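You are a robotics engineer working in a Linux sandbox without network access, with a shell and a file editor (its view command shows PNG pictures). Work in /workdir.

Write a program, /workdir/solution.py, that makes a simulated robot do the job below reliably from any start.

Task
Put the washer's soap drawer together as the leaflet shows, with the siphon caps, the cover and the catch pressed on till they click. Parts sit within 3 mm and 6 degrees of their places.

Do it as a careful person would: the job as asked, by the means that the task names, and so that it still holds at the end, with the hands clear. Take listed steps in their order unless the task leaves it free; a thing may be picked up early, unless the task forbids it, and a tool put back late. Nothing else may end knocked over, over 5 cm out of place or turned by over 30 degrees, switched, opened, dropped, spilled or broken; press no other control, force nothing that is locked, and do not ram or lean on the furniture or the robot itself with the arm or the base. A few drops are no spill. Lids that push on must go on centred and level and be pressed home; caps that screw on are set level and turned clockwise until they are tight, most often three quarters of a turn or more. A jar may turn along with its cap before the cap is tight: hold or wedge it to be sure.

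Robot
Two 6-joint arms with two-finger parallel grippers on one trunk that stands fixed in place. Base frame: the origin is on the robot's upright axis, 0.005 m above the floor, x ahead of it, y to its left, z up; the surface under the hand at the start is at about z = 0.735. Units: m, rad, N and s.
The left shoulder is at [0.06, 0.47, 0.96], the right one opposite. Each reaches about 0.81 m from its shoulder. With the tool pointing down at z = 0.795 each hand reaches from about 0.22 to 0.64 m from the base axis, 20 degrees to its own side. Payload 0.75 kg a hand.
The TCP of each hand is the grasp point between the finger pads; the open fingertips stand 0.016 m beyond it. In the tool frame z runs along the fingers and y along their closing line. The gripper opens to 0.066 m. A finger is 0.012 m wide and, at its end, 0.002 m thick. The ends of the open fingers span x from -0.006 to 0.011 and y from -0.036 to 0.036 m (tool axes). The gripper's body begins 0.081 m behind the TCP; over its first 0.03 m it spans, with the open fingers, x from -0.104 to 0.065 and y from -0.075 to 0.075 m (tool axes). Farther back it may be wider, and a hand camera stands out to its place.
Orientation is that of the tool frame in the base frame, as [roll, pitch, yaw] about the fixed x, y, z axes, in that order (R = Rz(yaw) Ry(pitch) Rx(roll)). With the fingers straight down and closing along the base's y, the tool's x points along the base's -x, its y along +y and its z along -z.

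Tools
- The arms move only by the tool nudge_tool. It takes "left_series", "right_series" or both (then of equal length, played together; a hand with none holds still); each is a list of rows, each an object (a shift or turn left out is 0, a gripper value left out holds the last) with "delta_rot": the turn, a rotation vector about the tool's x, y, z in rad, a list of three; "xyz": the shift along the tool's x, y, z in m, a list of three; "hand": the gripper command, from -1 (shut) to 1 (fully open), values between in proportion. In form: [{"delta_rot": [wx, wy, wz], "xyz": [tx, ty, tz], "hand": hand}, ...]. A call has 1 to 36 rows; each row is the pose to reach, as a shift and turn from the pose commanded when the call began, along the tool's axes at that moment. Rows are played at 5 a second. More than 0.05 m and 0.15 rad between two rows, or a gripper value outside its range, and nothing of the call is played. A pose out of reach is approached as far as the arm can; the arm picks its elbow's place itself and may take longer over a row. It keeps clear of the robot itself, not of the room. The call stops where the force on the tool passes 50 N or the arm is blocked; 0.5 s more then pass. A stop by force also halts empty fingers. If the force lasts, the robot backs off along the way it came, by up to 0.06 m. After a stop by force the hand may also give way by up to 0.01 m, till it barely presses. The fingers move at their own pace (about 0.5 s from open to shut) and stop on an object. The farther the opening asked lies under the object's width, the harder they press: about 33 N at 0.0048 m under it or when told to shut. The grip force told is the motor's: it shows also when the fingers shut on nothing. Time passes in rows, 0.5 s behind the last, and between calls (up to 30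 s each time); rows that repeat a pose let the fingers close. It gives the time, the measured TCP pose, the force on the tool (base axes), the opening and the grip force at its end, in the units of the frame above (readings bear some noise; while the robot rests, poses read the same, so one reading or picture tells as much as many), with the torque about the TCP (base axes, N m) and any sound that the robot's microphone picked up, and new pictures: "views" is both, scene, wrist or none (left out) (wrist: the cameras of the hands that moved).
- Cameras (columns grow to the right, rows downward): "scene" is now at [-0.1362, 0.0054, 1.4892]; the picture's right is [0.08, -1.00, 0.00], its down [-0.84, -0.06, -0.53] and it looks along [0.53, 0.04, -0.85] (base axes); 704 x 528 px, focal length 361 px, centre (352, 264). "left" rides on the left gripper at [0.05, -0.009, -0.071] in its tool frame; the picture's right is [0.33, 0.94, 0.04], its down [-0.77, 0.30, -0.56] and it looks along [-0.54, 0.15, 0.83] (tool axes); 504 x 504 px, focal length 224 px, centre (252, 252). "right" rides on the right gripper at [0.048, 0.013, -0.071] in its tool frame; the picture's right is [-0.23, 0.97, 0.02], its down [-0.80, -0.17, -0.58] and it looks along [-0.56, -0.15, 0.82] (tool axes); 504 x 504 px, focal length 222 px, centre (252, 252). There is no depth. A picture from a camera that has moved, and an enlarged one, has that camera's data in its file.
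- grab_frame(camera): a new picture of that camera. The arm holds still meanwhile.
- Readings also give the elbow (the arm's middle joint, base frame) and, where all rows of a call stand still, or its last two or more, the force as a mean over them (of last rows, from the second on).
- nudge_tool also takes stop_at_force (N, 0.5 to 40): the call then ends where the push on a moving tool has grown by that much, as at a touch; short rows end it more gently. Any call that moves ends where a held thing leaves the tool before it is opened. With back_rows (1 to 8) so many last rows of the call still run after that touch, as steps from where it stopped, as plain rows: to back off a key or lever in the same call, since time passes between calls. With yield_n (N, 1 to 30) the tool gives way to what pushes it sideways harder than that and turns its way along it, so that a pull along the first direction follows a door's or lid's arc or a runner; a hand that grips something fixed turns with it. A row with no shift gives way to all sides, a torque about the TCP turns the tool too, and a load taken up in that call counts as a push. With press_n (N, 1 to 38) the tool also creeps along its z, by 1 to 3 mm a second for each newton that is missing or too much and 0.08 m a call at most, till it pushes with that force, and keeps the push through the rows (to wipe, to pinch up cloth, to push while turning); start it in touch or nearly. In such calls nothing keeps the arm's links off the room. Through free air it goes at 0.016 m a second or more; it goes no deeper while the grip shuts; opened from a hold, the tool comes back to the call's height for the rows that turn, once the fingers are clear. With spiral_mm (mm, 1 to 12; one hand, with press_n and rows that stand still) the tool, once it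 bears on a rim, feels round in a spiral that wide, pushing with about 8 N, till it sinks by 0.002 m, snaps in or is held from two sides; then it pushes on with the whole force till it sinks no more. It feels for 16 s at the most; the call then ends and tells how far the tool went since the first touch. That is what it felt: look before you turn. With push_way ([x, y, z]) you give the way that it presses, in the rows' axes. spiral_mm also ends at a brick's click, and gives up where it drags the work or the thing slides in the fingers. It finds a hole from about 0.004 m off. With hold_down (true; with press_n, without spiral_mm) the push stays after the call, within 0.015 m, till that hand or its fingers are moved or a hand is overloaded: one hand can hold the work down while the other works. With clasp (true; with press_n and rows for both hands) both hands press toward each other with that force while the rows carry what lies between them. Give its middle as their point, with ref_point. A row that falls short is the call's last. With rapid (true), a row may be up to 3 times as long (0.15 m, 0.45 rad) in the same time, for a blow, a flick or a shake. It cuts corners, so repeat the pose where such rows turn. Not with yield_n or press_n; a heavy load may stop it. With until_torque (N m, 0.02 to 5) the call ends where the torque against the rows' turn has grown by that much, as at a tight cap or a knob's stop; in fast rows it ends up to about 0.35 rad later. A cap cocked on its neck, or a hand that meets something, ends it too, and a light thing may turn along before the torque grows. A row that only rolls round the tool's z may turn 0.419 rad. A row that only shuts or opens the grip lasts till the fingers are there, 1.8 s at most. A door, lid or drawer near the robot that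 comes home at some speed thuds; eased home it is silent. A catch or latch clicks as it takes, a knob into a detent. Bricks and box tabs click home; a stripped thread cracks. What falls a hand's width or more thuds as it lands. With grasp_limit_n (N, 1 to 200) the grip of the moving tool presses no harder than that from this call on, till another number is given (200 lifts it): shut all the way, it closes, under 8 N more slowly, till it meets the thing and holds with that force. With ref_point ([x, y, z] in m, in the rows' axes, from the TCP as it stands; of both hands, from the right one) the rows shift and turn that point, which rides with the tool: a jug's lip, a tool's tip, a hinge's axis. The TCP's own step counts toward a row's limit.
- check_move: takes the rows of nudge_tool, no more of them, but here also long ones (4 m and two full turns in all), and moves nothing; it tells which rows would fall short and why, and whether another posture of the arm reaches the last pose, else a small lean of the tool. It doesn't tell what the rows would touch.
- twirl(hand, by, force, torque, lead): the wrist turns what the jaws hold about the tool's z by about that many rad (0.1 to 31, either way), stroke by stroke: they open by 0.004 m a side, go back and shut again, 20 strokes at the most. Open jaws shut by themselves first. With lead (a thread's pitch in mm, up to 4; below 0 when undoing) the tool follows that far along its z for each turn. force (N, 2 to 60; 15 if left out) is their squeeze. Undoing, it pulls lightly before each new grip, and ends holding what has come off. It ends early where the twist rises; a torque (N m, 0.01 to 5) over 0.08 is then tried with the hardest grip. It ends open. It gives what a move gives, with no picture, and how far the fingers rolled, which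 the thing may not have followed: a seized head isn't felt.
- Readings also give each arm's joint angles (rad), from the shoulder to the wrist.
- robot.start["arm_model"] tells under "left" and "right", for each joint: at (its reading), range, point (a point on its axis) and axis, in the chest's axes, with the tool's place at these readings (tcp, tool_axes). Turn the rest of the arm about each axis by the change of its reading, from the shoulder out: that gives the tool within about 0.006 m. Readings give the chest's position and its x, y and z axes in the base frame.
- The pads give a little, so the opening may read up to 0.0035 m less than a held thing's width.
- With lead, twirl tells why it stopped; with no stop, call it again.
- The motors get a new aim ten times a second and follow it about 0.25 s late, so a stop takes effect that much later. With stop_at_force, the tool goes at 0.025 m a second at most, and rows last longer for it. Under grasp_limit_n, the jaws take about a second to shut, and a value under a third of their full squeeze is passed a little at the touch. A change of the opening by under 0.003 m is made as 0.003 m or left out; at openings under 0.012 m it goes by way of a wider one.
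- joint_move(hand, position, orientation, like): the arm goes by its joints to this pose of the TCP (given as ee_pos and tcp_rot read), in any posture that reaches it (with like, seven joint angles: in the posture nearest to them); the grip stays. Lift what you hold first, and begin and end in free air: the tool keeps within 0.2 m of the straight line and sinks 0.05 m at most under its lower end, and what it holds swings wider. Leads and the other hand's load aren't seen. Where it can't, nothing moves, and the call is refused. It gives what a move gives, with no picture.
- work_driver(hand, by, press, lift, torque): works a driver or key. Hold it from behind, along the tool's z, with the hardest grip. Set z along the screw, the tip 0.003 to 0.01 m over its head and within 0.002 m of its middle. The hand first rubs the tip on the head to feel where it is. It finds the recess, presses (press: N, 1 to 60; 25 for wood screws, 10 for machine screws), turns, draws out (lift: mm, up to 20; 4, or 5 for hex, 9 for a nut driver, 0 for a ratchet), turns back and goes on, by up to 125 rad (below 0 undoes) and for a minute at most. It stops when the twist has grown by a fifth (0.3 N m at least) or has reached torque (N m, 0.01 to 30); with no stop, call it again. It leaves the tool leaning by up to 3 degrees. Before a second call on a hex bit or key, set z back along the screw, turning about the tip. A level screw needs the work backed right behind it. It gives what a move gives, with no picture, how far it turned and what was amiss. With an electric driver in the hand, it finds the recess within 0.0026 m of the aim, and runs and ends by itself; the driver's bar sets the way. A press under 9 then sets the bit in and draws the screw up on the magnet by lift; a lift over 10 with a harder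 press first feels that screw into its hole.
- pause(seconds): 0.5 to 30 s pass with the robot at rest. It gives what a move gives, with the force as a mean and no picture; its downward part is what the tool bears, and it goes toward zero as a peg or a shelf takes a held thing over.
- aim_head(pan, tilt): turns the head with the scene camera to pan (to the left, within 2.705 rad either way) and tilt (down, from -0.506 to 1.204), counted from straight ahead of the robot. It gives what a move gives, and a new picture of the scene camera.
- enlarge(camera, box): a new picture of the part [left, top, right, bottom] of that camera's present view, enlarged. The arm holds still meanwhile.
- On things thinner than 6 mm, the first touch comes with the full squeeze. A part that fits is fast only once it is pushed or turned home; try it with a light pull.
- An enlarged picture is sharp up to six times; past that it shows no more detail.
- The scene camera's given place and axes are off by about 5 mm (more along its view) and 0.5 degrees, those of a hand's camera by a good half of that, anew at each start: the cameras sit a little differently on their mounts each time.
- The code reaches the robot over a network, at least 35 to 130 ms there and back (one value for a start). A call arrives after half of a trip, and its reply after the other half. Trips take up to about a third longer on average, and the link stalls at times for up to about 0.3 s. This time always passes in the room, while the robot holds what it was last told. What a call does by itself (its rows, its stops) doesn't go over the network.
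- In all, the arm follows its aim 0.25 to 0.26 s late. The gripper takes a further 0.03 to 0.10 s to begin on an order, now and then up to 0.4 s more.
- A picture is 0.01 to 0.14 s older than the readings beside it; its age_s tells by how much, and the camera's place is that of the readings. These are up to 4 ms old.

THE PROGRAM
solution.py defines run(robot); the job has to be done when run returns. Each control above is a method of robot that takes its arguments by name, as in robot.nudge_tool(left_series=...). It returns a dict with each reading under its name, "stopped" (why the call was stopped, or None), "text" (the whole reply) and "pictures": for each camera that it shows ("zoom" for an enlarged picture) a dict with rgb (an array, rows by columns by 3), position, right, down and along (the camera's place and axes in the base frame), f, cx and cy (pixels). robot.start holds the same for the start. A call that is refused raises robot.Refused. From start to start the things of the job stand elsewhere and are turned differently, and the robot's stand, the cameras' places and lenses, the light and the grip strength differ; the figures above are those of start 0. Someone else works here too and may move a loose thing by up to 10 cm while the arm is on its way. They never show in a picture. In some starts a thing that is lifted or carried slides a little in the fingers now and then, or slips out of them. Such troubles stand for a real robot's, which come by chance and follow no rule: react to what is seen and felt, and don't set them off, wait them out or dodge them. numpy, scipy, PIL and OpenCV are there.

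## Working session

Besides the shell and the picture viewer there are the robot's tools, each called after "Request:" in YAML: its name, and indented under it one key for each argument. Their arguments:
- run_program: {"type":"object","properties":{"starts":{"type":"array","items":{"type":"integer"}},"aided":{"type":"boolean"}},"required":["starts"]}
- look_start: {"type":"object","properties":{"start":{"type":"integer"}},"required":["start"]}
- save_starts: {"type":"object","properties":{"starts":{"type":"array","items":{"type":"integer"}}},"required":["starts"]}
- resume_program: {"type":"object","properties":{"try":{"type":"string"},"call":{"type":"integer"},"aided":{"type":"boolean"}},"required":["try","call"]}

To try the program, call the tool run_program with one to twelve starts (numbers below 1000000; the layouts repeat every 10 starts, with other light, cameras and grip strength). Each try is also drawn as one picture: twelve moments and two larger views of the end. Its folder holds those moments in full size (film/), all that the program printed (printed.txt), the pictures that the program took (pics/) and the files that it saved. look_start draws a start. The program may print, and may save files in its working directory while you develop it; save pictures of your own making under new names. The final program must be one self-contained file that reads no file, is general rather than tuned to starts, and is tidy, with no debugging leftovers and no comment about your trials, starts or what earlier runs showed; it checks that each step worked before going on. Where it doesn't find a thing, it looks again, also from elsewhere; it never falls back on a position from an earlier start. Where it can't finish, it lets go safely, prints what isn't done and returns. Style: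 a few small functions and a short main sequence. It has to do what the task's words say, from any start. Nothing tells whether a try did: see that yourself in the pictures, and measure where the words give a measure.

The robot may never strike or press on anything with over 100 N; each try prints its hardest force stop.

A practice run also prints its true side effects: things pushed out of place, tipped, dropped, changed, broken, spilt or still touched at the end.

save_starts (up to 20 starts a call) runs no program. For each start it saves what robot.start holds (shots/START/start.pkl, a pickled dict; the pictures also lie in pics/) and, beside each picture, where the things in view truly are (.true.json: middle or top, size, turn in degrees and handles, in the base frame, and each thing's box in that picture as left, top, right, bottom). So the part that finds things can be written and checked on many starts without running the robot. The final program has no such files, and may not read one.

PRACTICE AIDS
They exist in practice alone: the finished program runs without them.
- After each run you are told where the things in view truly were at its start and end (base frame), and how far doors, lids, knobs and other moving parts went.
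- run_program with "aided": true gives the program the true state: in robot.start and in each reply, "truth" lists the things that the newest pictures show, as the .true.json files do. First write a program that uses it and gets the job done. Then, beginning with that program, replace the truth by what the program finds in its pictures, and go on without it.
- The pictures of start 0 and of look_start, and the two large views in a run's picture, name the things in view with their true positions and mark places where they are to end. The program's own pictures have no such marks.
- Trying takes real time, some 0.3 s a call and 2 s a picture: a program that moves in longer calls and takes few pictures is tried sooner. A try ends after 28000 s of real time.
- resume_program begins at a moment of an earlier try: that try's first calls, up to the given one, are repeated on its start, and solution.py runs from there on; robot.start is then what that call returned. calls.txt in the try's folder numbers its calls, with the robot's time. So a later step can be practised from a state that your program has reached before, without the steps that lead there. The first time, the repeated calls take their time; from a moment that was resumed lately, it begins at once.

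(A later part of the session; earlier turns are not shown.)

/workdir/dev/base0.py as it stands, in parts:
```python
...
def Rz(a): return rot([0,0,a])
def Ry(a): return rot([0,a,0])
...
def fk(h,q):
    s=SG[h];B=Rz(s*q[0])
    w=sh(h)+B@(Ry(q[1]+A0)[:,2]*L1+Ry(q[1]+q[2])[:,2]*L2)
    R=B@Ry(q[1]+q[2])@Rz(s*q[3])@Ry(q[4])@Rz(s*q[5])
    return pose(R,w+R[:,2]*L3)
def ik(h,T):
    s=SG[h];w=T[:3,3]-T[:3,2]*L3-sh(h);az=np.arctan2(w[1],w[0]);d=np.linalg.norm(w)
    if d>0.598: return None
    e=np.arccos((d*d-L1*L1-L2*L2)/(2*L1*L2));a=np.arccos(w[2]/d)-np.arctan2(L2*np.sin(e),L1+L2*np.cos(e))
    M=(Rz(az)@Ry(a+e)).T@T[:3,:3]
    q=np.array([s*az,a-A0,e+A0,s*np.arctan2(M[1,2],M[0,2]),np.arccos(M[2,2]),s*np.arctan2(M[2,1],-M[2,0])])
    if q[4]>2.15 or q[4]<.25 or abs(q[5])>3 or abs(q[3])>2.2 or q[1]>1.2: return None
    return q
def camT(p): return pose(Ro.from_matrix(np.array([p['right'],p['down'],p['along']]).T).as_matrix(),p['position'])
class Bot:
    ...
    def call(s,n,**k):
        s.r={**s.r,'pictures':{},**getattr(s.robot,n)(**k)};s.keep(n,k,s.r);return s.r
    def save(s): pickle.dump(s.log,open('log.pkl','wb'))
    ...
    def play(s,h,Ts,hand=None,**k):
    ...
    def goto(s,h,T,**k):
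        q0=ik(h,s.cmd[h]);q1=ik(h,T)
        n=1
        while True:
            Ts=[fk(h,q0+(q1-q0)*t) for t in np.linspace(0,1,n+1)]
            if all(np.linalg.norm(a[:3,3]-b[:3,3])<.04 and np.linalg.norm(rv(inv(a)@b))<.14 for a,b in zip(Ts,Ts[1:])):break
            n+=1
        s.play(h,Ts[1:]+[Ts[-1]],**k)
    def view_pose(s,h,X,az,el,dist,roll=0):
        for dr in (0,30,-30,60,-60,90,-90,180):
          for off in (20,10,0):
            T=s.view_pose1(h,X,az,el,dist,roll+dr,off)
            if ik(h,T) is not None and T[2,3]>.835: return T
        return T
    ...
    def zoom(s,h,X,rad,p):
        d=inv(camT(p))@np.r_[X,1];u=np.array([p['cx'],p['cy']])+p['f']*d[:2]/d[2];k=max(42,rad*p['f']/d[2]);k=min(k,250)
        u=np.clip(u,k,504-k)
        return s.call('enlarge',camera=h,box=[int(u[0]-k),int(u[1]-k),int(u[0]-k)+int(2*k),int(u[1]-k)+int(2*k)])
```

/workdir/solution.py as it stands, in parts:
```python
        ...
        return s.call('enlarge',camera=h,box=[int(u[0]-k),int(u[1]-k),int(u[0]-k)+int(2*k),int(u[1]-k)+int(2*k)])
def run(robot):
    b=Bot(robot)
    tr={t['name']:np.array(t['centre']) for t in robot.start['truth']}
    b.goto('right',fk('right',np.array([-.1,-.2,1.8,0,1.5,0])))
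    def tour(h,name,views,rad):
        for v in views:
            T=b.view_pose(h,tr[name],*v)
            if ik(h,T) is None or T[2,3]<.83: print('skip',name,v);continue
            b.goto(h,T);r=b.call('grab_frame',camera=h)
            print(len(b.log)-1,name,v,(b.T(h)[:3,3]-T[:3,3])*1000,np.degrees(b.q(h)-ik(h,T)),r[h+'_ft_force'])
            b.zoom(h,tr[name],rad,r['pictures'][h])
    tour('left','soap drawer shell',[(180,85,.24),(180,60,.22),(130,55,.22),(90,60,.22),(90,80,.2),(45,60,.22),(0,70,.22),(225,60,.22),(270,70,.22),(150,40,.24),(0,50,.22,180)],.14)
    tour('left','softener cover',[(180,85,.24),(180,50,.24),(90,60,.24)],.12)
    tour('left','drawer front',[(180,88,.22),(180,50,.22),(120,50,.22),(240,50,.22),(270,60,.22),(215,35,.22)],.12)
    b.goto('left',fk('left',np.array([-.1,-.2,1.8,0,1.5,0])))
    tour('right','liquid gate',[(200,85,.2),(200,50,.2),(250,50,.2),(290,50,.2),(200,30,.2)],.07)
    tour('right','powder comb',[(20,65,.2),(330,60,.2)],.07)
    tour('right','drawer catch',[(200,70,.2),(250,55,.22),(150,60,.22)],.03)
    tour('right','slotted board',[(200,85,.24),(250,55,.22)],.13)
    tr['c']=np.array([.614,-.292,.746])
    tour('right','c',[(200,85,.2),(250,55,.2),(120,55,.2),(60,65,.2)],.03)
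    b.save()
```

View /tmp/a.png

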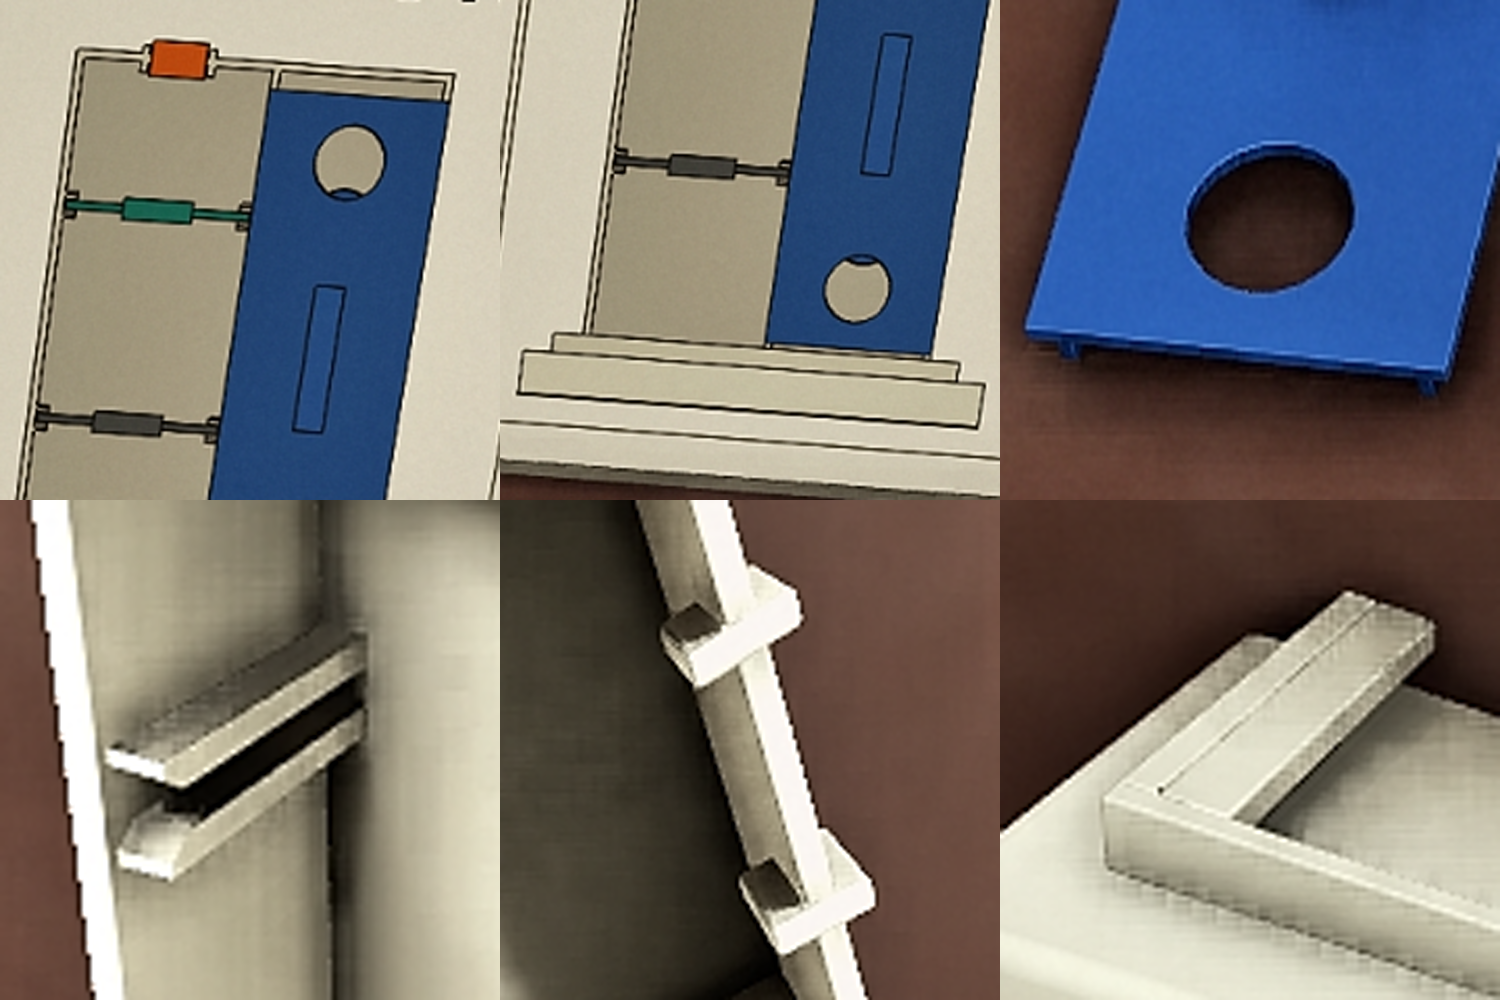

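```bash
cd /workdir; mkdir -p src; cat > src/a_geom.py <<'E'
"""Assembles the washer's soap drawer with two arms, guided by the hand cameras."""
import itertools

import cv2
import numpy as np
from scipy.optimize import least_squares
from scipy.spatial import ConvexHull
from scipy.spatial.transform import Rotation

MM, DEG = 0.001, np.pi / 180
X, Y, Z = np.eye(3)
inv, norm = np.linalg.inv, np.linalg.norm


# ---------------------------------------------------------------- geometry

def unit(v):
    return v / (norm(v, axis=-1, keepdims=True) + 1e-12)


def pose(place=(0, 0, 0), turn=(0, 0, 0)):
    """A 4 x 4 pose from a place and a rotation vector or matrix."""
    T = np.eye(4)
    turn = np.asarray(turn, float)
    T[:3, :3] = turn if turn.ndim == 2 else cv2.Rodrigues(turn)[0]
    T[:3, 3] = place
    return T


def turned(axis, angle):
    return pose(turn=np.asarray(axis) * angle)


def turn_of(T):
    return Rotation.from_matrix(T[:3, :3]).as_rotvec()


def apply(T, points):
    return np.asarray(points) @ T[:3, :3].T + T[:3, 3]


def about(point, turn):
    return pose(point) @ pose(turn=turn) @ pose(-np.asarray(point))


def angle_between(a, b):
    return np.arccos(np.clip(unit(a) @ unit(b), -1, 1))


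def swing(a, b):
    """The shortest rotation vector that takes direction a to direction b."""
    return unit(np.cross(a, b)) * angle_between(a, b)


def dots(a, b):
    return np.einsum('...i,...i', a, b)


class Solid:
    """A convex body: the hull of its corners, grown by a rounding radius (given in mm)."""

    def __init__(self, corners, radius=0.0):
        self.corners, self.radius = np.asarray(corners, float) * MM, radius * MM
        hull = ConvexHull(self.corners)
        planes = np.unique(hull.equations.round(7), axis=0)
        self.normals, self.offsets = planes[:, :3], planes[:, 3] - self.radius
        self.edges = []
        for i, neighbours in enumerate(hull.neighbors):
            for j in neighbours[neighbours > i]:
                n1, n2 = hull.equations[i, :3], hull.equations[j, :3]
                if n1 @ n2 < 0.9999:
                    a, b = self.corners[np.intersect1d(hull.simplices[i], hull.simplices[j])]
                    self.edges.append((a, b, n1, n2))

    def distance(self, points):
        return (points @ self.normals.T + self.offsets).max(axis=-1)

    def crossing(self, eye, points):
        """Where each ray from the eye enters the body (1 at its point, inf if it misses)."""
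        rate = (points - eye) @ self.normals.T + 1e-12
        t = -(self.normals @ eye + self.offsets) / rate
        enter, leave = np.where(rate < 0, t, 0).max(axis=1), np.where(rate > 0, t, np.inf).min(axis=1)
        return np.where(enter < leave, enter, np.inf)


def box(xs, ys, zs, radius=0.0):
    spans = [(min(s) + radius, max(s) - radius) for s in (xs, ys, zs)]
    return Solid(list(itertools.product(*spans)), radius)


def rod(x, y, r, zs, radius=0.0, sides=48):
    angles = np.arange(sides) * 2 * np.pi / sides
    return Solid([(x + (r - radius) * np.cos(a), y + (r - radius) * np.sin(a), z)
                  for a in angles for z in (zs[0] + radius, zs[1] - radius)], radius)


class Shape:
    """A union of solids, with points strung along the edges that a camera can see."""

    def __init__(self, solids, tint=(0, 0, 0), step=2.0, holes=()):
        self.solids, self.tint = solids, np.array(tint, np.float32)
        rows = []
        for solid in [*solids, *holes]:
            mine = np.array([[*(a + (b - a) * t), *unit(b - a), *n1, *n2, solid.radius]
                             for a, b, n1, n2 in solid.edges
                             for n in [max(1, round(norm(b - a) / (step * MM)))]
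                             for t in (np.arange(n) + 0.5) / n])
            if solid in holes:
                mine[:, [6, 7, 9, 10]] *= -1
                rows.append(mine[np.maximum(mine[:, 8], mine[:, 11]) > 0.9])
                continue
            skin = mine[:, :3] + solid.radius * unit(mine[:, 6:9] + mine[:, 9:12])
            gaps = [other.distance(skin) for other in solids if other is not solid]
            rows.append(mine[np.min(gaps, axis=0) > 0.05 * MM] if gaps else mine)
        self.points, self.tangents, self.n1, self.n2, self.radii = np.split(np.vstack(rows), [3, 6, 9, 12], axis=1)
        self.low = np.min([s.corners.min(axis=0) - s.radius for s in solids], axis=0)
        self.high = np.max([s.corners.max(axis=0) + s.radius for s in solids], axis=0)
        self.middle = (self.low + self.high) / 2

    def distance(self, points):
        return np.min([s.distance(points) for s in self.solids], axis=0)

    def crossing(self, eye, points):
        return np.min([s.crossing(eye, points) for s in self.solids], axis=0)

    def edges_from(self, eye):
        """Visible edge points, their tangents and outward directions, and which lie on the outline."""
        f1, f2 = (dots(n, eye - self.points) > self.radii[:, 0] for n in (self.n1, self.n2))
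        crease = f1 & f2 & (dots(self.n1, self.n2) < 0.5) & (self.radii[:, 0] < 0.3 * MM)
        keep = (f1 != f2) | crease
        points, tangents, radii = self.points[keep], self.tangents[keep], self.radii[keep]
        ridge = unit(self.n1 + self.n2)[keep]
        out = unit(np.cross(tangents, eye - points))
        out *= np.sign(dots(out, ridge) + 1e-9)[:, None]
        points = points + radii * out
        lift = np.where(radii > 0, out * 0.75 * radii, 0) + ridge * 0.1 * MM
        seen = self.crossing(eye, points + lift) > 1
        outline = np.isinf(self.crossing(eye, points + lift + out * 0.5 * MM)) & ~crease[keep]
        return points[seen], tangents[seen], out[seen], outline[seen]


E
cat > src/c_fit.py <<'E'
# ---------------------------------------------------------------- fitting shapes to pictures

class Picture:
    """A picture with its lens and the camera's pose T."""

    def __init__(self, raw, T=None):
        self.rgb, self.f, self.centre = np.asarray(raw['rgb']), raw['f'], np.array([raw['cx'], raw['cy']]) - 0.5
        axes = Rotation.from_matrix(np.array([raw['right'], raw['down'], raw['along']]).T).as_matrix()
        self.T = pose(raw['position'], axes) if T is None else T
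        self.size = np.array(self.rgb.shape[1::-1])
        self.smooth = cv2.GaussianBlur(self.rgb.astype(np.float32), (0, 0), 0.7)
        self.screens = []

    def project(self, points):
        local = apply(inv(self.T), points)
        return self.centre + self.f * local[..., :2] / np.maximum(local[..., 2:], 1e-3)

    def rays(self, pixels):
        flat = (np.asarray(pixels) - self.centre) / self.f
        return np.concatenate([flat, np.ones_like(flat[..., :1])], axis=-1) @ self.T[:3, :3].T

    def on_level(self, pixels, z):
        rays = self.rays(pixels)
        return self.T[:3, 3] + rays * (z - self.T[2, 3]) / np.minimum(rays[..., 2:], -1e-3)

    def shows(self, points, screens=()):
        """Which points lie in the picture and not behind one of the (shape, pose) screens."""
        pixels = self.project(points)
        seen = ((pixels > 3) & (pixels < self.size - 4)).all(axis=1)
        for shape, T in [*self.screens, *screens]:
            back = inv(T)
            seen &= shape.crossing(apply(back, self.T[:3, 3]), apply(back, points)) > 1
        return seen

    def colours(self, pixels):
        return cv2.remap(self.smooth, pixels.astype(np.float32), None, cv2.INTER_LINEAR,
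                         borderMode=cv2.BORDER_REPLICATE)


class EdgeMatch:
    """The picture's edges that lie within some pixels across each visible edge of a shape."""

    def __init__(self, pic, shape, T, span, screens):
        points, tangents, out, outline = shape.edges_from(apply(inv(T), pic.T[:3, 3]))
        seen = pic.shows(apply(T, points), screens)
        self.pic, self.points, outline = pic, points[seen], outline[seen]
        self.pixels = pic.project(apply(T, self.points))
        along = unit(pic.project(apply(T, self.points + tangents[seen] * 1e-4)) - self.pixels)
        self.across = along[:, ::-1] * [1, -1]
        outward = pic.project(apply(T, self.points + out[seen] * 1e-4)) - self.pixels
        self.across *= np.sign(dots(self.across, outward) + 1e-12)[:, None]
        steps = np.arange(-span - 2, span + 3.0)
        self.places = self.strength = np.zeros((0, 1))
        if not seen.any():
            return
        line = self.pixels[:, None] + steps[:, None] * self.across[:, None]
        left, middle, right = (pic.colours(line + k * along[:, None]) for k in (-1.5, 0, 1.5))
        colour = (left + middle + right) / 3
        fall, sideways = (colour[:, :-2] - colour[:, 2:]) / 2, (left - right)[:, 1:-1] / 3
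        slope = np.where(outline[:, None], fall @ shape.tint, norm(fall, axis=2) * 0.58)
        a, b, c = slope[:, :-2], slope[:, 1:-1], slope[:, 2:]
        peak = (b > a) & (b >= c) & (b > 1.5) & (norm(sideways, axis=2) < 0.5 * norm(fall, axis=2))[:, 1:-1]
        strength = np.where(peak, b / (abs(b) + 8), 0)
        places = steps[2:-2] + np.where(peak, 0.5 * (a - c) / np.minimum(a - 2 * b + c, -1e-6), 0)
        best = np.argsort(-strength, axis=1)[:, :5]
        self.places, self.strength = (np.take_along_axis(v, best, axis=1) for v in (places, strength))

    def pull(self, T, pivot, width):
        """Per edge point: how it moves with the pose, how far off the picture's edge is, and its weight."""
        points = apply(T, self.points)
        pixels = self.pic.project(points)
        off = self.places - dots(pixels - self.pixels, self.across)[:, None]
        weights = self.strength ** 2 * np.exp(-0.5 * (off / width) ** 2)
        total = weights.sum(axis=1)
        depth = (points - self.pic.T[:3, 3]) @ self.pic.T[:3, 2]
        local = np.c_[self.pic.f * self.across, -dots(self.across, pixels - self.pic.centre)] / depth[:, None]
        shift = local @ self.pic.T[:3, :3].T
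        return (np.c_[shift, np.cross(points - pivot, shift)],
                (weights * off).sum(axis=1) / (total + 1e-9), total / (total + 0.1))


class Fit:
    """Refines a shape's pose by its edges; doubt is the first pose's spread (shifts, then turns) about the pivot."""

    def __init__(self, shape, T, pics, doubt, span=16, pivot=None, screens=()):
        pivot = apply(T, shape.middle) if pivot is None else pivot
        prior, moved = np.diag(1 / np.asarray(doubt, float) ** 2), np.zeros(6)
        spans = [s for s in (64, 45, 32, 22, 16, 11, 8, 5, 3, 3) if s <= span]
        for reach in spans:
            self.matches = [EdgeMatch(pic, shape, T, reach, screens) for pic in pics]
            for width in (reach / 2, reach / 2.5, reach / 3):
                J, off, weight = map(np.concatenate, zip(*(m.pull(T, pivot, width) for m in self.matches)))
                trust = weight / (0.5 + width) ** 2
                self.information = (J.T * trust) @ J + prior
                step = np.linalg.solve(self.information, J.T @ (trust * off) - prior @ moved)
                T = pose(step[:3]) @ about(pivot, step[3:]) @ T
                pivot, moved = pivot + step[:3], moved + step
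        self.T, self.count = T, len(off)
        self.score = ((weight > 0.25) * np.exp(-0.5 * (off / 0.8) ** 2)).sum() / max(len(off), 30)
        self.surprise = np.sqrt(moved @ prior @ moved)


E
cat > dev/models0.py <<'E'
WHITE=(0,.5,.5)
def shell(p):
    W,L,H,t=p['W'],110,p['H'],p['t']
    S=[box((-W,W),(-L,L),(0,2.5)),box((-W,-W+t),(-L,L),(0,H)),box((W-t,W),(-L,L),(0,H)),box((-W,W),(L-t,L),(0,H)),box((-W,W),(-L,-L+p['tf']),(0,H)),
       box((p['d']-t/2,p['d']+t/2),(-L,L),(0,p['Hd'])),box((p['d'],W),(p['c']-t/2,p['c']+t/2),(0,p['Hc'])),
       Solid([(s*x,y,z) for s in(1,-1) for x,z in((p['F'],0),(p['F'],p['Hf']-p['ch']),(p['F']-p['cw'],p['Hf'])) for y in(p['f0'],p['f1'])])]
    S+=[rod(p['px'],y,p['pr'],(1,p['ph']),.9,24) for y in(p['p1'],p['p2'])]
    S+=[box((p['rx']+s*p['r0'],p['rx']+s*p['r1']),(p['ry0'],p['ry1']),(p['rz0'],p['rz1'])) for s in(1,-1)]
    for g in (p['g1'],p['g2']):
        for xs in((-W+1,-W+t+p['gw']),(p['d']-t/2-p['gw'],p['d'])):
            for s in(1,-1):
                S.append(Solid([(x,g+s*y,z) for x in xs for y,z in((p['ga'],1),(p['gb'],1),(p['gb'],p['gh']),(p['gb']-1,p['gh']),(p['ga'],p['gh']-4))]))
    return Shape(S,WHITE,3)
P={}
P['shell']=dict(W=75,H=58,t=2.6,tf=2.6,d=5,Hd=58,c=0,Hc=58,F=83,Hf=58,ch=4,cw=3,f0=-113,f1=-110,px=39.5,pr=4.2,ph=36,p1=-53,p2=53,rx=-34.5,r0=12,r1=14.6,ry0=104,ry1=113,rz0=42,rz1=62,g1=-35,g2=50,gw=4.5,ga=2,gb=5,gh=54)
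def cover(p):
    return Shape([box((-p['w'],p['w']),(-100,100),(p['z0'],p['z1'])),box((-p['hw'],p['hw']),(-p['hl'],p['hl']),(p['z1']-1.5,26),1.5)]+[box((s*p['l0'],s*p['l1']),(e*3,e*p['ll']),(0,p['z0']+.5)) for s in(1,-1) for e in (1,-1)],(-.7,0,.7),3,[rod(0,y,p['hr'],(p['z0'],p['z1']),0,32) for y in(p['h1'],p['h2'])])
P['cover']=dict(w=36,z0=8,z1=10,hw=5,hl=28,l0=30,l1=32,ll=98,hr=13.5,h1=75,h2=-75)
def front(p):
    return Shape([box((-100,100),(-p['t'],0),(0,p['H']),p['r']),box((-p['a'],p['a']),(-1,p['d']),(p['z0'],p['z1']))]+[b for s in(1,-1) for b in(box((s*p['b'],s*p['a']),(-1,p['d']),(0,p['z1'])),box((s*p['c'],s*p['a']),(p['e'],p['d']),(0,p['z1'])))],WHITE,3)
P['front']=dict(t=16,H=82,r=2.5,a=88,b=84,c=77,d=8,e=4.5,z0=58,z1=62)
def cap(p):
    return Shape([rod(0,0,p['r'],(0,43),p['b']),rod(0,0,p['R'],(p['z'],46),p['e'])],(-.7,0,.7),1)
P['cap']=dict(r=9,b=.4,R=13,z=42,e=1)
def catch(p):
    return Shape([box((-p['w'],p['w']),(-p['t'],p['t']),(p['z'],28),p['r'])]+[box((-p['w'],p['w']),(s*p['g'],s*p['t2']),(0,p['z2']),p['r2']) for s in(1,-1)],(.7,0,-.7),.8)
P['catch']=dict(w=11,t=6.5,z=14,r=2,g=2,t2=6.5,z2=14,r2=.8)
def gate(p):
    return Shape([box((-37,37),(-p['t'],p['t']),(0,p['H'])),box((-p['w'],p['w']),(-p['tt'],p['tt']),(p['z'],p['z1']),1.2)],(-.7,.7,0),1.5)
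P['gate']=dict(t=1.5,H=55,w=14,tt=4,z=54,z1=72)
def comb(p):
    return Shape([box((-37,37),(-p['t'],p['t']),(p['h'],p['H'])),box((-p['w'],p['w']),(-p['tt'],p['tt']),(p['z'],p['z1']),1.2)]+[box((s*a,s*b),(-p['t'],p['t']),(0,p['H'])) for s in(1,-1) for a,b in((p['a'],37),(p['b']-p['k'],p['b']+p['k']),(p['c']-p['k'],p['c']+p['k']))],(-.9,0,.55),1.5)
P['comb']=dict(t=1.5,H=55,w=14,tt=4,z=54,z1=72,h=40,a=27,b=18,c=6,k=3)
def board(p):
    return Shape([box((-95,95),(-p['w'],p['w']),(0,p['h']),1.5)]+[box((p['x0'],p['x1']),(y+s*p['a'],y+s*p['b']),(8,p['H']),1) for y in(p['y1'],p['y2']) for s in (1,-1)]+[rod(p['px'],y,4,(8,p['ph']),.8,24) for y in (p['p1'],p['p2'])],(.3,.7,0),3)
P['board']=dict(w=60,h=10,x0=-86,x1=6,a=2.5,b=9,H=26,y1=30,y2=-30,px=60,ph=26,p1=30,p2=-30)
E
cat > dev/ba.py <<'E'
import sys,pickle
exec(open('src/a_geom.py').read());exec(open('src/c_fit.py').read());exec(open('dev/models0.py').read())
from scipy.spatial import cKDTree
np.set_printoptions(precision=2,suppress=True,linewidth=200)
def draw(pic,fit,k=1):
    im=cv2.resize(pic.rgb,None,fx=k,fy=k,interpolation=cv2.INTER_CUBIC)
    m=[m for m in fit.matches if m.pic is pic][0]
    J,off,w=m.pull(fit.T,np.zeros(3),1)
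    for u,o,ww in zip(pic.project(apply(fit.T,m.points)),off,w):
        cv2.circle(im,tuple((((u+.5)*k-.5)*16).astype(int)),12,(0,200,0) if ww>.25 and abs(o)<1 else (255,0,0),-1,cv2.LINE_AA,4)
    return im[...,::-1]
def tile(ims,c):
    ims=list(ims)+[ims[0]*0]*(-len(ims)%c)
    return np.vstack([np.hstack(ims[i:i+c]) for i in range(0,len(ims),c)])
def bundle(fn,p,pics,Ts,its=5,sig=2.):
    keys=list(p);p0=dict(p)
    for it in range(its):
        S=fn(p);fits=[Fit(S,T,pc,[.02]*3+[.2]*3,8 if it<2 else 3) for T,pc in zip(Ts,pics)];Ts=[f.T for f in fits]
        Ss=[fn({**p,k:p[k]+.02}) for k in keys]
        rows=[];ys=[]
        for i,f in enumerate(fits):
          for pc in pics[i]:
            wd=[3,2,1.5,1,1,1,1,1][it]*max(1,pc.f/600)
            m=EdgeMatch(pc,S,f.T,int(3*wd),())
            if not len(m.points):continue
            J,off,w=m.pull(f.T,f.T[:3,3],wd)
            A=np.zeros((len(off),len(keys)+6*len(fits)));A[:,len(keys)+6*i:len(keys)+6*i+6]=J
            eye=apply(inv(f.T),pc.T[:3,3])
            for j,S2 in enumerate(Ss):
                q,tg=S2.edges_from(eye)[:2];d,ix=cKDTree(q).query(m.points)
                dp=q[ix]-m.points;dp-=tg[ix]*dots(dp,tg[ix])[:,None];dp[norm(dp,axis=1)>.05*MM]=0
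                A[:,j]=dots(J[:,:3],dp@f.T[:3,:3].T)/.02
            rows.append(A*np.sqrt(w)[:,None]);ys.append(off*np.sqrt(w))
        A=np.vstack(rows);y=np.concatenate(ys);H=A.T@A+1e-6*np.eye(A.shape[1]);g=A.T@y
        n=len(keys);H[:n,:n]+=np.eye(n)/sig**2;g[:n]-=np.array([p[k]-p0[k] for k in keys])/sig**2
        x=np.linalg.solve(H,g);sd=np.sqrt(np.diag(inv(H)))
        p={k:p[k]+x[j] for j,k in enumerate(keys)}
        Ts=[pose(x[n+6*i:n+6*i+3])@about(T[:3,3],x[n+6*i+3:n+6*i+6])@T for i,T in enumerate(Ts)]
    print(np.array([f.score for f in fits]));print(', '.join(f'{k}={p[k]:.2f}({sd[j]:.1f})' for j,k in enumerate(keys)))
    return p,fits
def search(S,T,pics,n=25,span=32,seed=0):
    rng=np.random.default_rng(seed);eye=pics[0].T[:3,3]
    fs=[Fit(S,about(eye,rng.normal(size=3)*2.5*DEG)@T,pics[:1],[.01]*3+[.06]*3,span,eye) for _ in range(n)]
    f=max(fs,key=lambda f:f.score)
    return Fit(S,f.T,pics,[.01]*3+[.06]*3,11,eye)
def scaled(s): return np.diag([s,s,s,1])
E
cat > /tmp/m.py <<'E'
exec(open('dev/ba.py').read())
import time
log=pickle.load(open('runs/005_start0/log.pkl','rb'))
idx=[3,6,9,12,15,18,22,25,28,31]
pics=[[Picture(log[i]['pictures']['left']),Picture(log[i+1]['pictures']['zoom'])] for i in idx]
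S=shell(P['shell']);T0=pose([.507,.119,.735],Z*96*DEG)@scaled(.956)
t=time.time()
fs=[search(S,T0,pc,8) for pc in pics];print(time.time()-t,len(S.points),[round(f.score,2) for f in fs])
p,fs=bundle(shell,P['shell'],pics,[f.T for f in fs])
for i,f,pc in zip(idx,fs,pics):
    E=T0@inv(f.T);tcp=log[i]['left_ee_pos']
    print(i,(apply(E,tcp)-tcp)*1000,turn_of(E)/DEG,np.array(log[i]['left_joint angles']))
cv2.imwrite('/tmp/a.png',tile([draw(pc[1],f) for pc,f in zip(pics,fs)][4:],3))
E
python3 /tmp/m.py
```

```text
7.649001121520996 1776 [np.float64(0.52), np.float64(0.52), np.float64(0.62), np.float64(0.6), np.float64(0.65), np.float64(0.65), np.float64(0.59), np.float64(0.47), np.float64(0.41), np.float64(0.62)]
[0.62 0.62 0.73 0.73 0.81 0.76 0.71 0.59 0.5  0.72]
W=75.48(0.3), H=60.18(0.4), t=2.99(0.0), tf=1.67(0.9), d=5.08(0.0), Hd=60.07(0.4), c=-0.62(0.5), Hc=59.79(0.4), F=83.90(0.3), Hf=60.02(0.5), ch=5.50(0.5), cw=3.25(0.3), f0=-111.26(0.9), f1=-109.05(0.9), px=39.40(0.2), pr=4.17(0.0), ph=39.42(0.4), p1=-52.71(0.7), p2=51.81(0.2), rx=-34.30(0.1), r0=12.07(0.1), r1=14.72(0.1), ry0=103.00(0.0), ry1=112.93(0.0), rz0=40.57(0.5), rz1=62.31(0.5), g1=-32.54(0.6), g2=51.04(0.2), gw=4.98(0.0), ga=1.56(0.0), gb=3.71(0.0), gh=57.39(0.4)
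3 [-2.48  1.05  1.85] [ 0.93 -0.15  0.81] [0.55 0.93 0.   0.56 0.27 1.74 1.09]
6 [-2.27 -1.11  2.9 ] [ 0.82 -0.11  0.5 ] [ 0.75  0.6   0.    1.28 -0.12  1.15  0.8 ]
9 [-2.72  0.71  1.29] [0.46 0.02 0.27] [ 0.6   0.49  0.    1.51  0.09  0.91 -0.32]
12 [-2.33  1.33  1.4 ] [ 0.65 -0.03  0.52] [ 0.53  0.68  0.    1.11  0.16  1.27 -1.08]
15 [-2.56  1.74  1.83] [ 0.35 -0.18  0.74] [ 0.65  0.9   0.    0.67  0.14  1.46 -0.93]
18 [-0.98  1.11  0.54] [0.77 0.41 0.45] [ 0.5   0.81  0.    0.93  0.27  1.33 -2.39]
22 [-1.11 -0.14  0.94] [1.18 0.41 0.44] [0.5  0.96 0.   0.6  0.35 1.58 2.65]
25 [-2.01 -0.79  3.4 ] [ 0.2  -0.45  0.81] [ 0.81  0.84  0.    0.86 -0.17  1.47  1.62]
28 [-0.89 -0.16  2.66] [0.57 0.06 0.93] [0.71 0.94 0.   0.59 0.   1.61 2.28]
31 [-3.35 -0.86  1.05] [0.12 0.08 0.03] [ 0.72  0.25  0.    1.99 -0.25  0.41  0.41]
```

View /tmp/a.png

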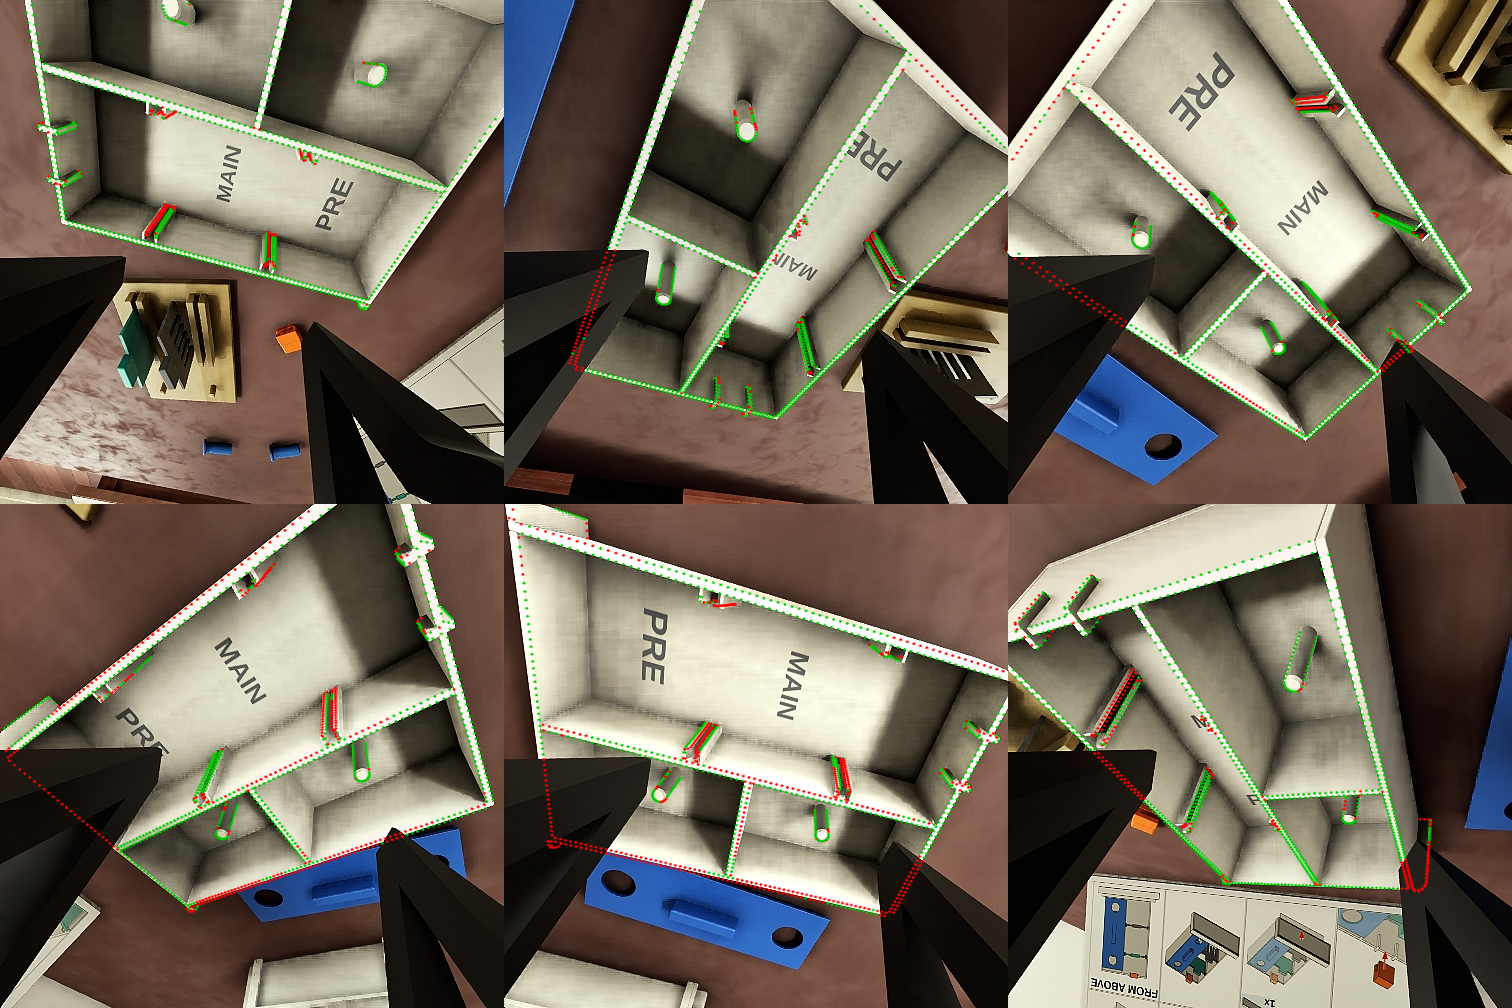

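```bash
cd /workdir; cat dev/base0.py - > solution.py <<'E'
def run(robot):
    b=Bot(robot)
    T0={t['name']:t for t in robot.start['truth']}
    tr={k:np.array(t['centre']) for k,t in T0.items()}
    sc=T0['soap drawer shell']['size'][1]/.223
    S=pose(Rz(np.radians(T0['soap drawer shell']['yaw']))*sc/1000,tr['soap drawer shell']-[0,0,.031*sc])
    park=np.array([-.1,-.2,1.8,0,1.5,0])
    b.goto('left',fk('left',park))
    h='right'
    p=robot.start['pictures']['scene']
    if abs(p['f']-361.3)<.1:
        P=np.array([.3,0,1.05]);v=unit(P-p['position']);z=unit(np.array([.3,1,0])-v*(v@[.3,1,0]))
        for k,(a,hand) in enumerate(((0,1),(0,-1),(90,-1),(180,-1),(180,0),(45,1))):
            R=np.array([v,np.cross(z,v),z]).T@Rz(np.radians(a))
            T=pose(R,P)
            if ik(h,T) is None: print('no',a);continue
            b.goto(h,T);b.play(h,[T]*4,hand,views='none')
            for c,rad in((-.07,.13),(-.03,.06),(-.25,.25)):
                d=inv(camT(p))@np.r_[P+z*c,1];u=np.array([p['cx'],p['cy']])+p['f']*d[:2]/d[2];k=rad*p['f']/d[2]
                b.call('enlarge',camera='scene',box=[int(u[0]-k*1.33),int(max(0,u[1]-k)),int(min(704,u[0]+k*1.33)),int(u[1]+k)])
                print('G',len(b.log)-1,a,hand,b.r['right_gripper_width'])
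        for hand in (-1,-.8,-.6,-.4,-.2,0,.2,.4,.6,.8,1):
            b.play(h,[T]*3,hand,views='wrist');print('H',len(b.log)-1,hand,b.r['right_gripper_width'],b.r['right_grasp_force'])
    for h in('right','left'):
        for v in [(180,80,.24),(180,55,.22),(130,55,.22),(90,65,.22),(45,65,.22),(0,70,.24),(225,55,.22),(270,65,.22),(315,65,.22),(180,70,.33)]:
            T=b.view_pose(h,tr['soap drawer shell'],*v)
            if ik(h,T) is None or T[2,3]<.835: continue
            b.goto(h,T,views='wrist');pic=b.r['pictures'][h];print('V',h,len(b.log)-1)
            if v[0] in(90,270,180,0) and v[2]<.3:
                for X in((-70,-35,55),(0,50,55),(-35,108,58),(-78,-110,55),(40,53,36),(40,-53,36)):
                    b.zoom(h,(S@np.r_[X,1])[:3],.045,pic)
        if h=='right':
            T=pose(Ry(np.pi),[.36,-.08,.87]);b.goto(h,T,views='none')
            for ax in range(3):
                for st in [1]*8+[-1]*16+[1]*8:
                    T=pose(p=np.eye(3)[ax]*st*.0015)@T;b.play(h,[T,T],views='wrist')
                    print('S',len(b.log)-1,ax,(T[:3,3]-[.36,-.08,.87])*1000,(b.T(h)[:3,3]-[.36,-.08,.87])*1000,np.degrees(b.q(h)-ik(h,T)).round(2),b.r[h+'_ft_force'])
            b.goto(h,pose(Ry(np.pi),[.36,-.08,.95]),views='none')
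        b.goto(h,fk(h,park),views='none')
    b.save()
    print('.'*1500)
E
sed -i "s/print('.'\*1500)/pass/" solution.py; sed -i "s/^def run(robot):/import functools;print=functools.partial(print,file=open('out.txt','w'),flush=True)\ndef run(robot):/" solution.py
```

```text
(no output)
```

Request:
run_program:
  starts: [0,4,9,25]
  aided: true

```text
start 0: the program crashed; ended at 3 s after 2 calls; force stops 0; side effects: none; picture: runs/006_start0/film.png
truly, at the start (base frame, m): soap drawer shell middle [0.507, 0.119, 0.765], turned 96.0 degrees; liquid gate middle [0.471, -0.077, 0.779], turned 112.0 degrees; powder comb middle [0.505, -0.063, 0.779], turned 121.0 degrees; drawer front middle [0.575, 0.392, 0.774], turned -178.0 degrees; siphon cap middle [0.614, -0.292, 0.746], turned -49.0 degrees; siphon cap middle [0.71, -0.248, 0.746], turned -24.0 degrees; softener cover middle [0.507, 0.27, 0.748], turned -92.0 degrees; drawer catch middle [0.611, -0.035, 0.741], turned 48.0 degrees; slotted board middle [0.511, -0.102, 0.748], turned -68.0 degrees
truly, at the end (base frame, m): soap drawer shell middle [0.507, 0.119, 0.765], turned 96.0 degrees; liquid gate middle [0.471, -0.077, 0.779], turned 112.0 degrees; powder comb middle [0.505, -0.063, 0.779], turned 121.0 degrees; drawer front middle [0.575, 0.392, 0.774], turned -178.0 degrees; siphon cap middle [0.614, -0.292, 0.746], turned -49.0 degrees; siphon cap middle [0.71, -0.248, 0.746], turned -24.0 degrees; softener cover middle [0.507, 0.27, 0.748], turned -92.0 degrees; drawer catch middle [0.611, -0.035, 0.741], turned 48.0 degrees; slotted board middle [0.511, -0.102, 0.748], turned -68.0 degrees
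Traceback (most recent call last):
  File "solution.py", line 99, in run
    b.play(h,[T]*3,hand,views='wrist');print('H',len(b.log)-1,hand,b.r['right_gripper_width'],b.r['right_grasp_force'])
    ~~~~~~^^^^^^^^^^^^^^^^^^^^^^^^^^^^
  File "solution.py", line 50, in play
    s.call('nudge_tool',**{h+'_series':rows},**k);s.cmd[h]=T
    ~~~~~~^^^^^^^^^^^^^^^^^^^^^^^^^^^^^^^^^^^^^^^
  File "solution.py", line 39, in call
    s.r={**s.r,'pictures':{},**getattr(s.robot,n)(**k)};s.keep(n,k,s.r);return s.r
                               ~~~~~~~~~~~~~~~~~~^^^^^
Refused: row 1 steps farther than a row can; nothing moved

start 4: the program ran to its end; ended at 164 s after 158 calls; force stops 0; side effects: none; picture: runs/006_start4/film.png
truly, at the start (base frame, m): soap drawer shell middle [0.421, 0.024, 0.778], turned 88.0 degrees; liquid gate middle [0.431, -0.17, 0.793], turned 108.0 degrees; powder comb middle [0.471, -0.147, 0.793], turned 115.0 degrees; drawer front middle [0.602, 0.305, 0.788], turned 108.0 degrees; siphon cap middle [0.405, -0.263, 0.762], turned -112.0 degrees; siphon cap middle [0.427, -0.064, 0.757], turned -104.0 degrees; softener cover middle [0.457, 0.323, 0.76], turned -30.0 degrees; drawer catch middle [0.607, -0.111, 0.753], turned 102.0 degrees; slotted board middle [0.46, -0.197, 0.76], turned -65.0 degrees
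truly, at the end (base frame, m): soap drawer shell middle [0.421, 0.024, 0.778], turned 88.0 degrees; liquid gate middle [0.431, -0.17, 0.793], turned 108.0 degrees; powder comb middle [0.471, -0.147, 0.793], turned 115.0 degrees; drawer front middle [0.602, 0.305, 0.788], turned 108.0 degrees; siphon cap middle [0.405, -0.263, 0.762], turned -112.0 degrees; siphon cap middle [0.427, -0.064, 0.757], turned -104.0 degrees; softener cover middle [0.457, 0.323, 0.76], turned -30.0 degrees; drawer catch middle [0.607, -0.111, 0.753], turned 102.0 degrees; slotted board middle [0.46, -0.197, 0.76], turned -65.0 degrees

start 9: the program ran to its end; ended at 160 s after 157 calls; force stops 0; side effects: none; picture: runs/006_start9/film.png
truly, at the start (base frame, m): soap drawer shell middle [0.438, -0.07, 0.774], turned 91.0 degrees; liquid gate middle [0.544, -0.312, 0.789], turned 80.0 degrees; powder comb middle [0.605, -0.323, 0.789], turned 80.0 degrees; drawer front middle [0.624, 0.291, 0.784], turned 7.0 degrees; siphon cap middle [0.637, -0.164, 0.753], turned 22.0 degrees; siphon cap middle [0.423, -0.464, 0.753], turned -48.0 degrees; softener cover middle [0.444, 0.092, 0.755], turned -92.0 degrees; slotted board middle [0.567, -0.358, 0.755], turned -100.0 degrees
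truly, at the end (base frame, m): soap drawer shell middle [0.438, -0.07, 0.774], turned 91.0 degrees; liquid gate middle [0.544, -0.312, 0.789], turned 80.0 degrees; powder comb middle [0.605, -0.323, 0.789], turned 80.0 degrees; drawer front middle [0.624, 0.291, 0.784], turned 7.0 degrees; siphon cap middle [0.637, -0.164, 0.753], turned 22.0 degrees; siphon cap middle [0.423, -0.464, 0.753], turned -48.0 degrees; softener cover middle [0.444, 0.092, 0.755], turned -92.0 degrees; drawer catch middle [0.598, -0.022, 0.748], turned -81.0 degrees; slotted board middle [0.567, -0.358, 0.755], turned -100.0 degrees

start 25: the program ran to its end; ended at 157 s after 142 calls; force stops 0; side effects: none; picture: runs/006_start25/film.png
truly, at the start (base frame, m): soap drawer shell middle [0.5, -0.073, 0.772], turned 68.0 degrees; liquid gate middle [0.338, -0.315, 0.786], turned -85.0 degrees; powder comb middle [0.413, -0.303, 0.786], turned 96.0 degrees; drawer front middle [0.528, 0.296, 0.782], turned 83.0 degrees; siphon cap middle [0.594, -0.256, 0.754], turned 12.0 degrees; siphon cap middle [0.587, -0.406, 0.754], turned 117.0 degrees; softener cover middle [0.565, 0.095, 0.756], turned -108.0 degrees; slotted board middle [0.389, -0.343, 0.756], turned -84.0 degrees
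truly, at the end (base frame, m): soap drawer shell middle [0.5, -0.073, 0.772], turned 68.0 degrees; liquid gate middle [0.338, -0.315, 0.786], turned -85.0 degrees; powder comb middle [0.413, -0.303, 0.786], turned 96.0 degrees; drawer front middle [0.528, 0.296, 0.782], turned 83.0 degrees; siphon cap middle [0.594, -0.256, 0.754], turned 12.0 degrees; siphon cap middle [0.587, -0.406, 0.754], turned 117.0 degrees; softener cover middle [0.565, 0.095, 0.756], turned -108.0 degrees; drawer catch middle [0.633, -0.168, 0.75], turned 170.0 degrees; slotted board middle [0.389, -0.343, 0.756], turned -84.0 degrees
```

```bash
cd /workdir; grep -v '^V' runs/006_start0/out.txt | awk '!/^S/ || NR%2==0' | tr -s ' '
```

```text
no 0
no 0
no 90
no 180
no 180
no 45
```

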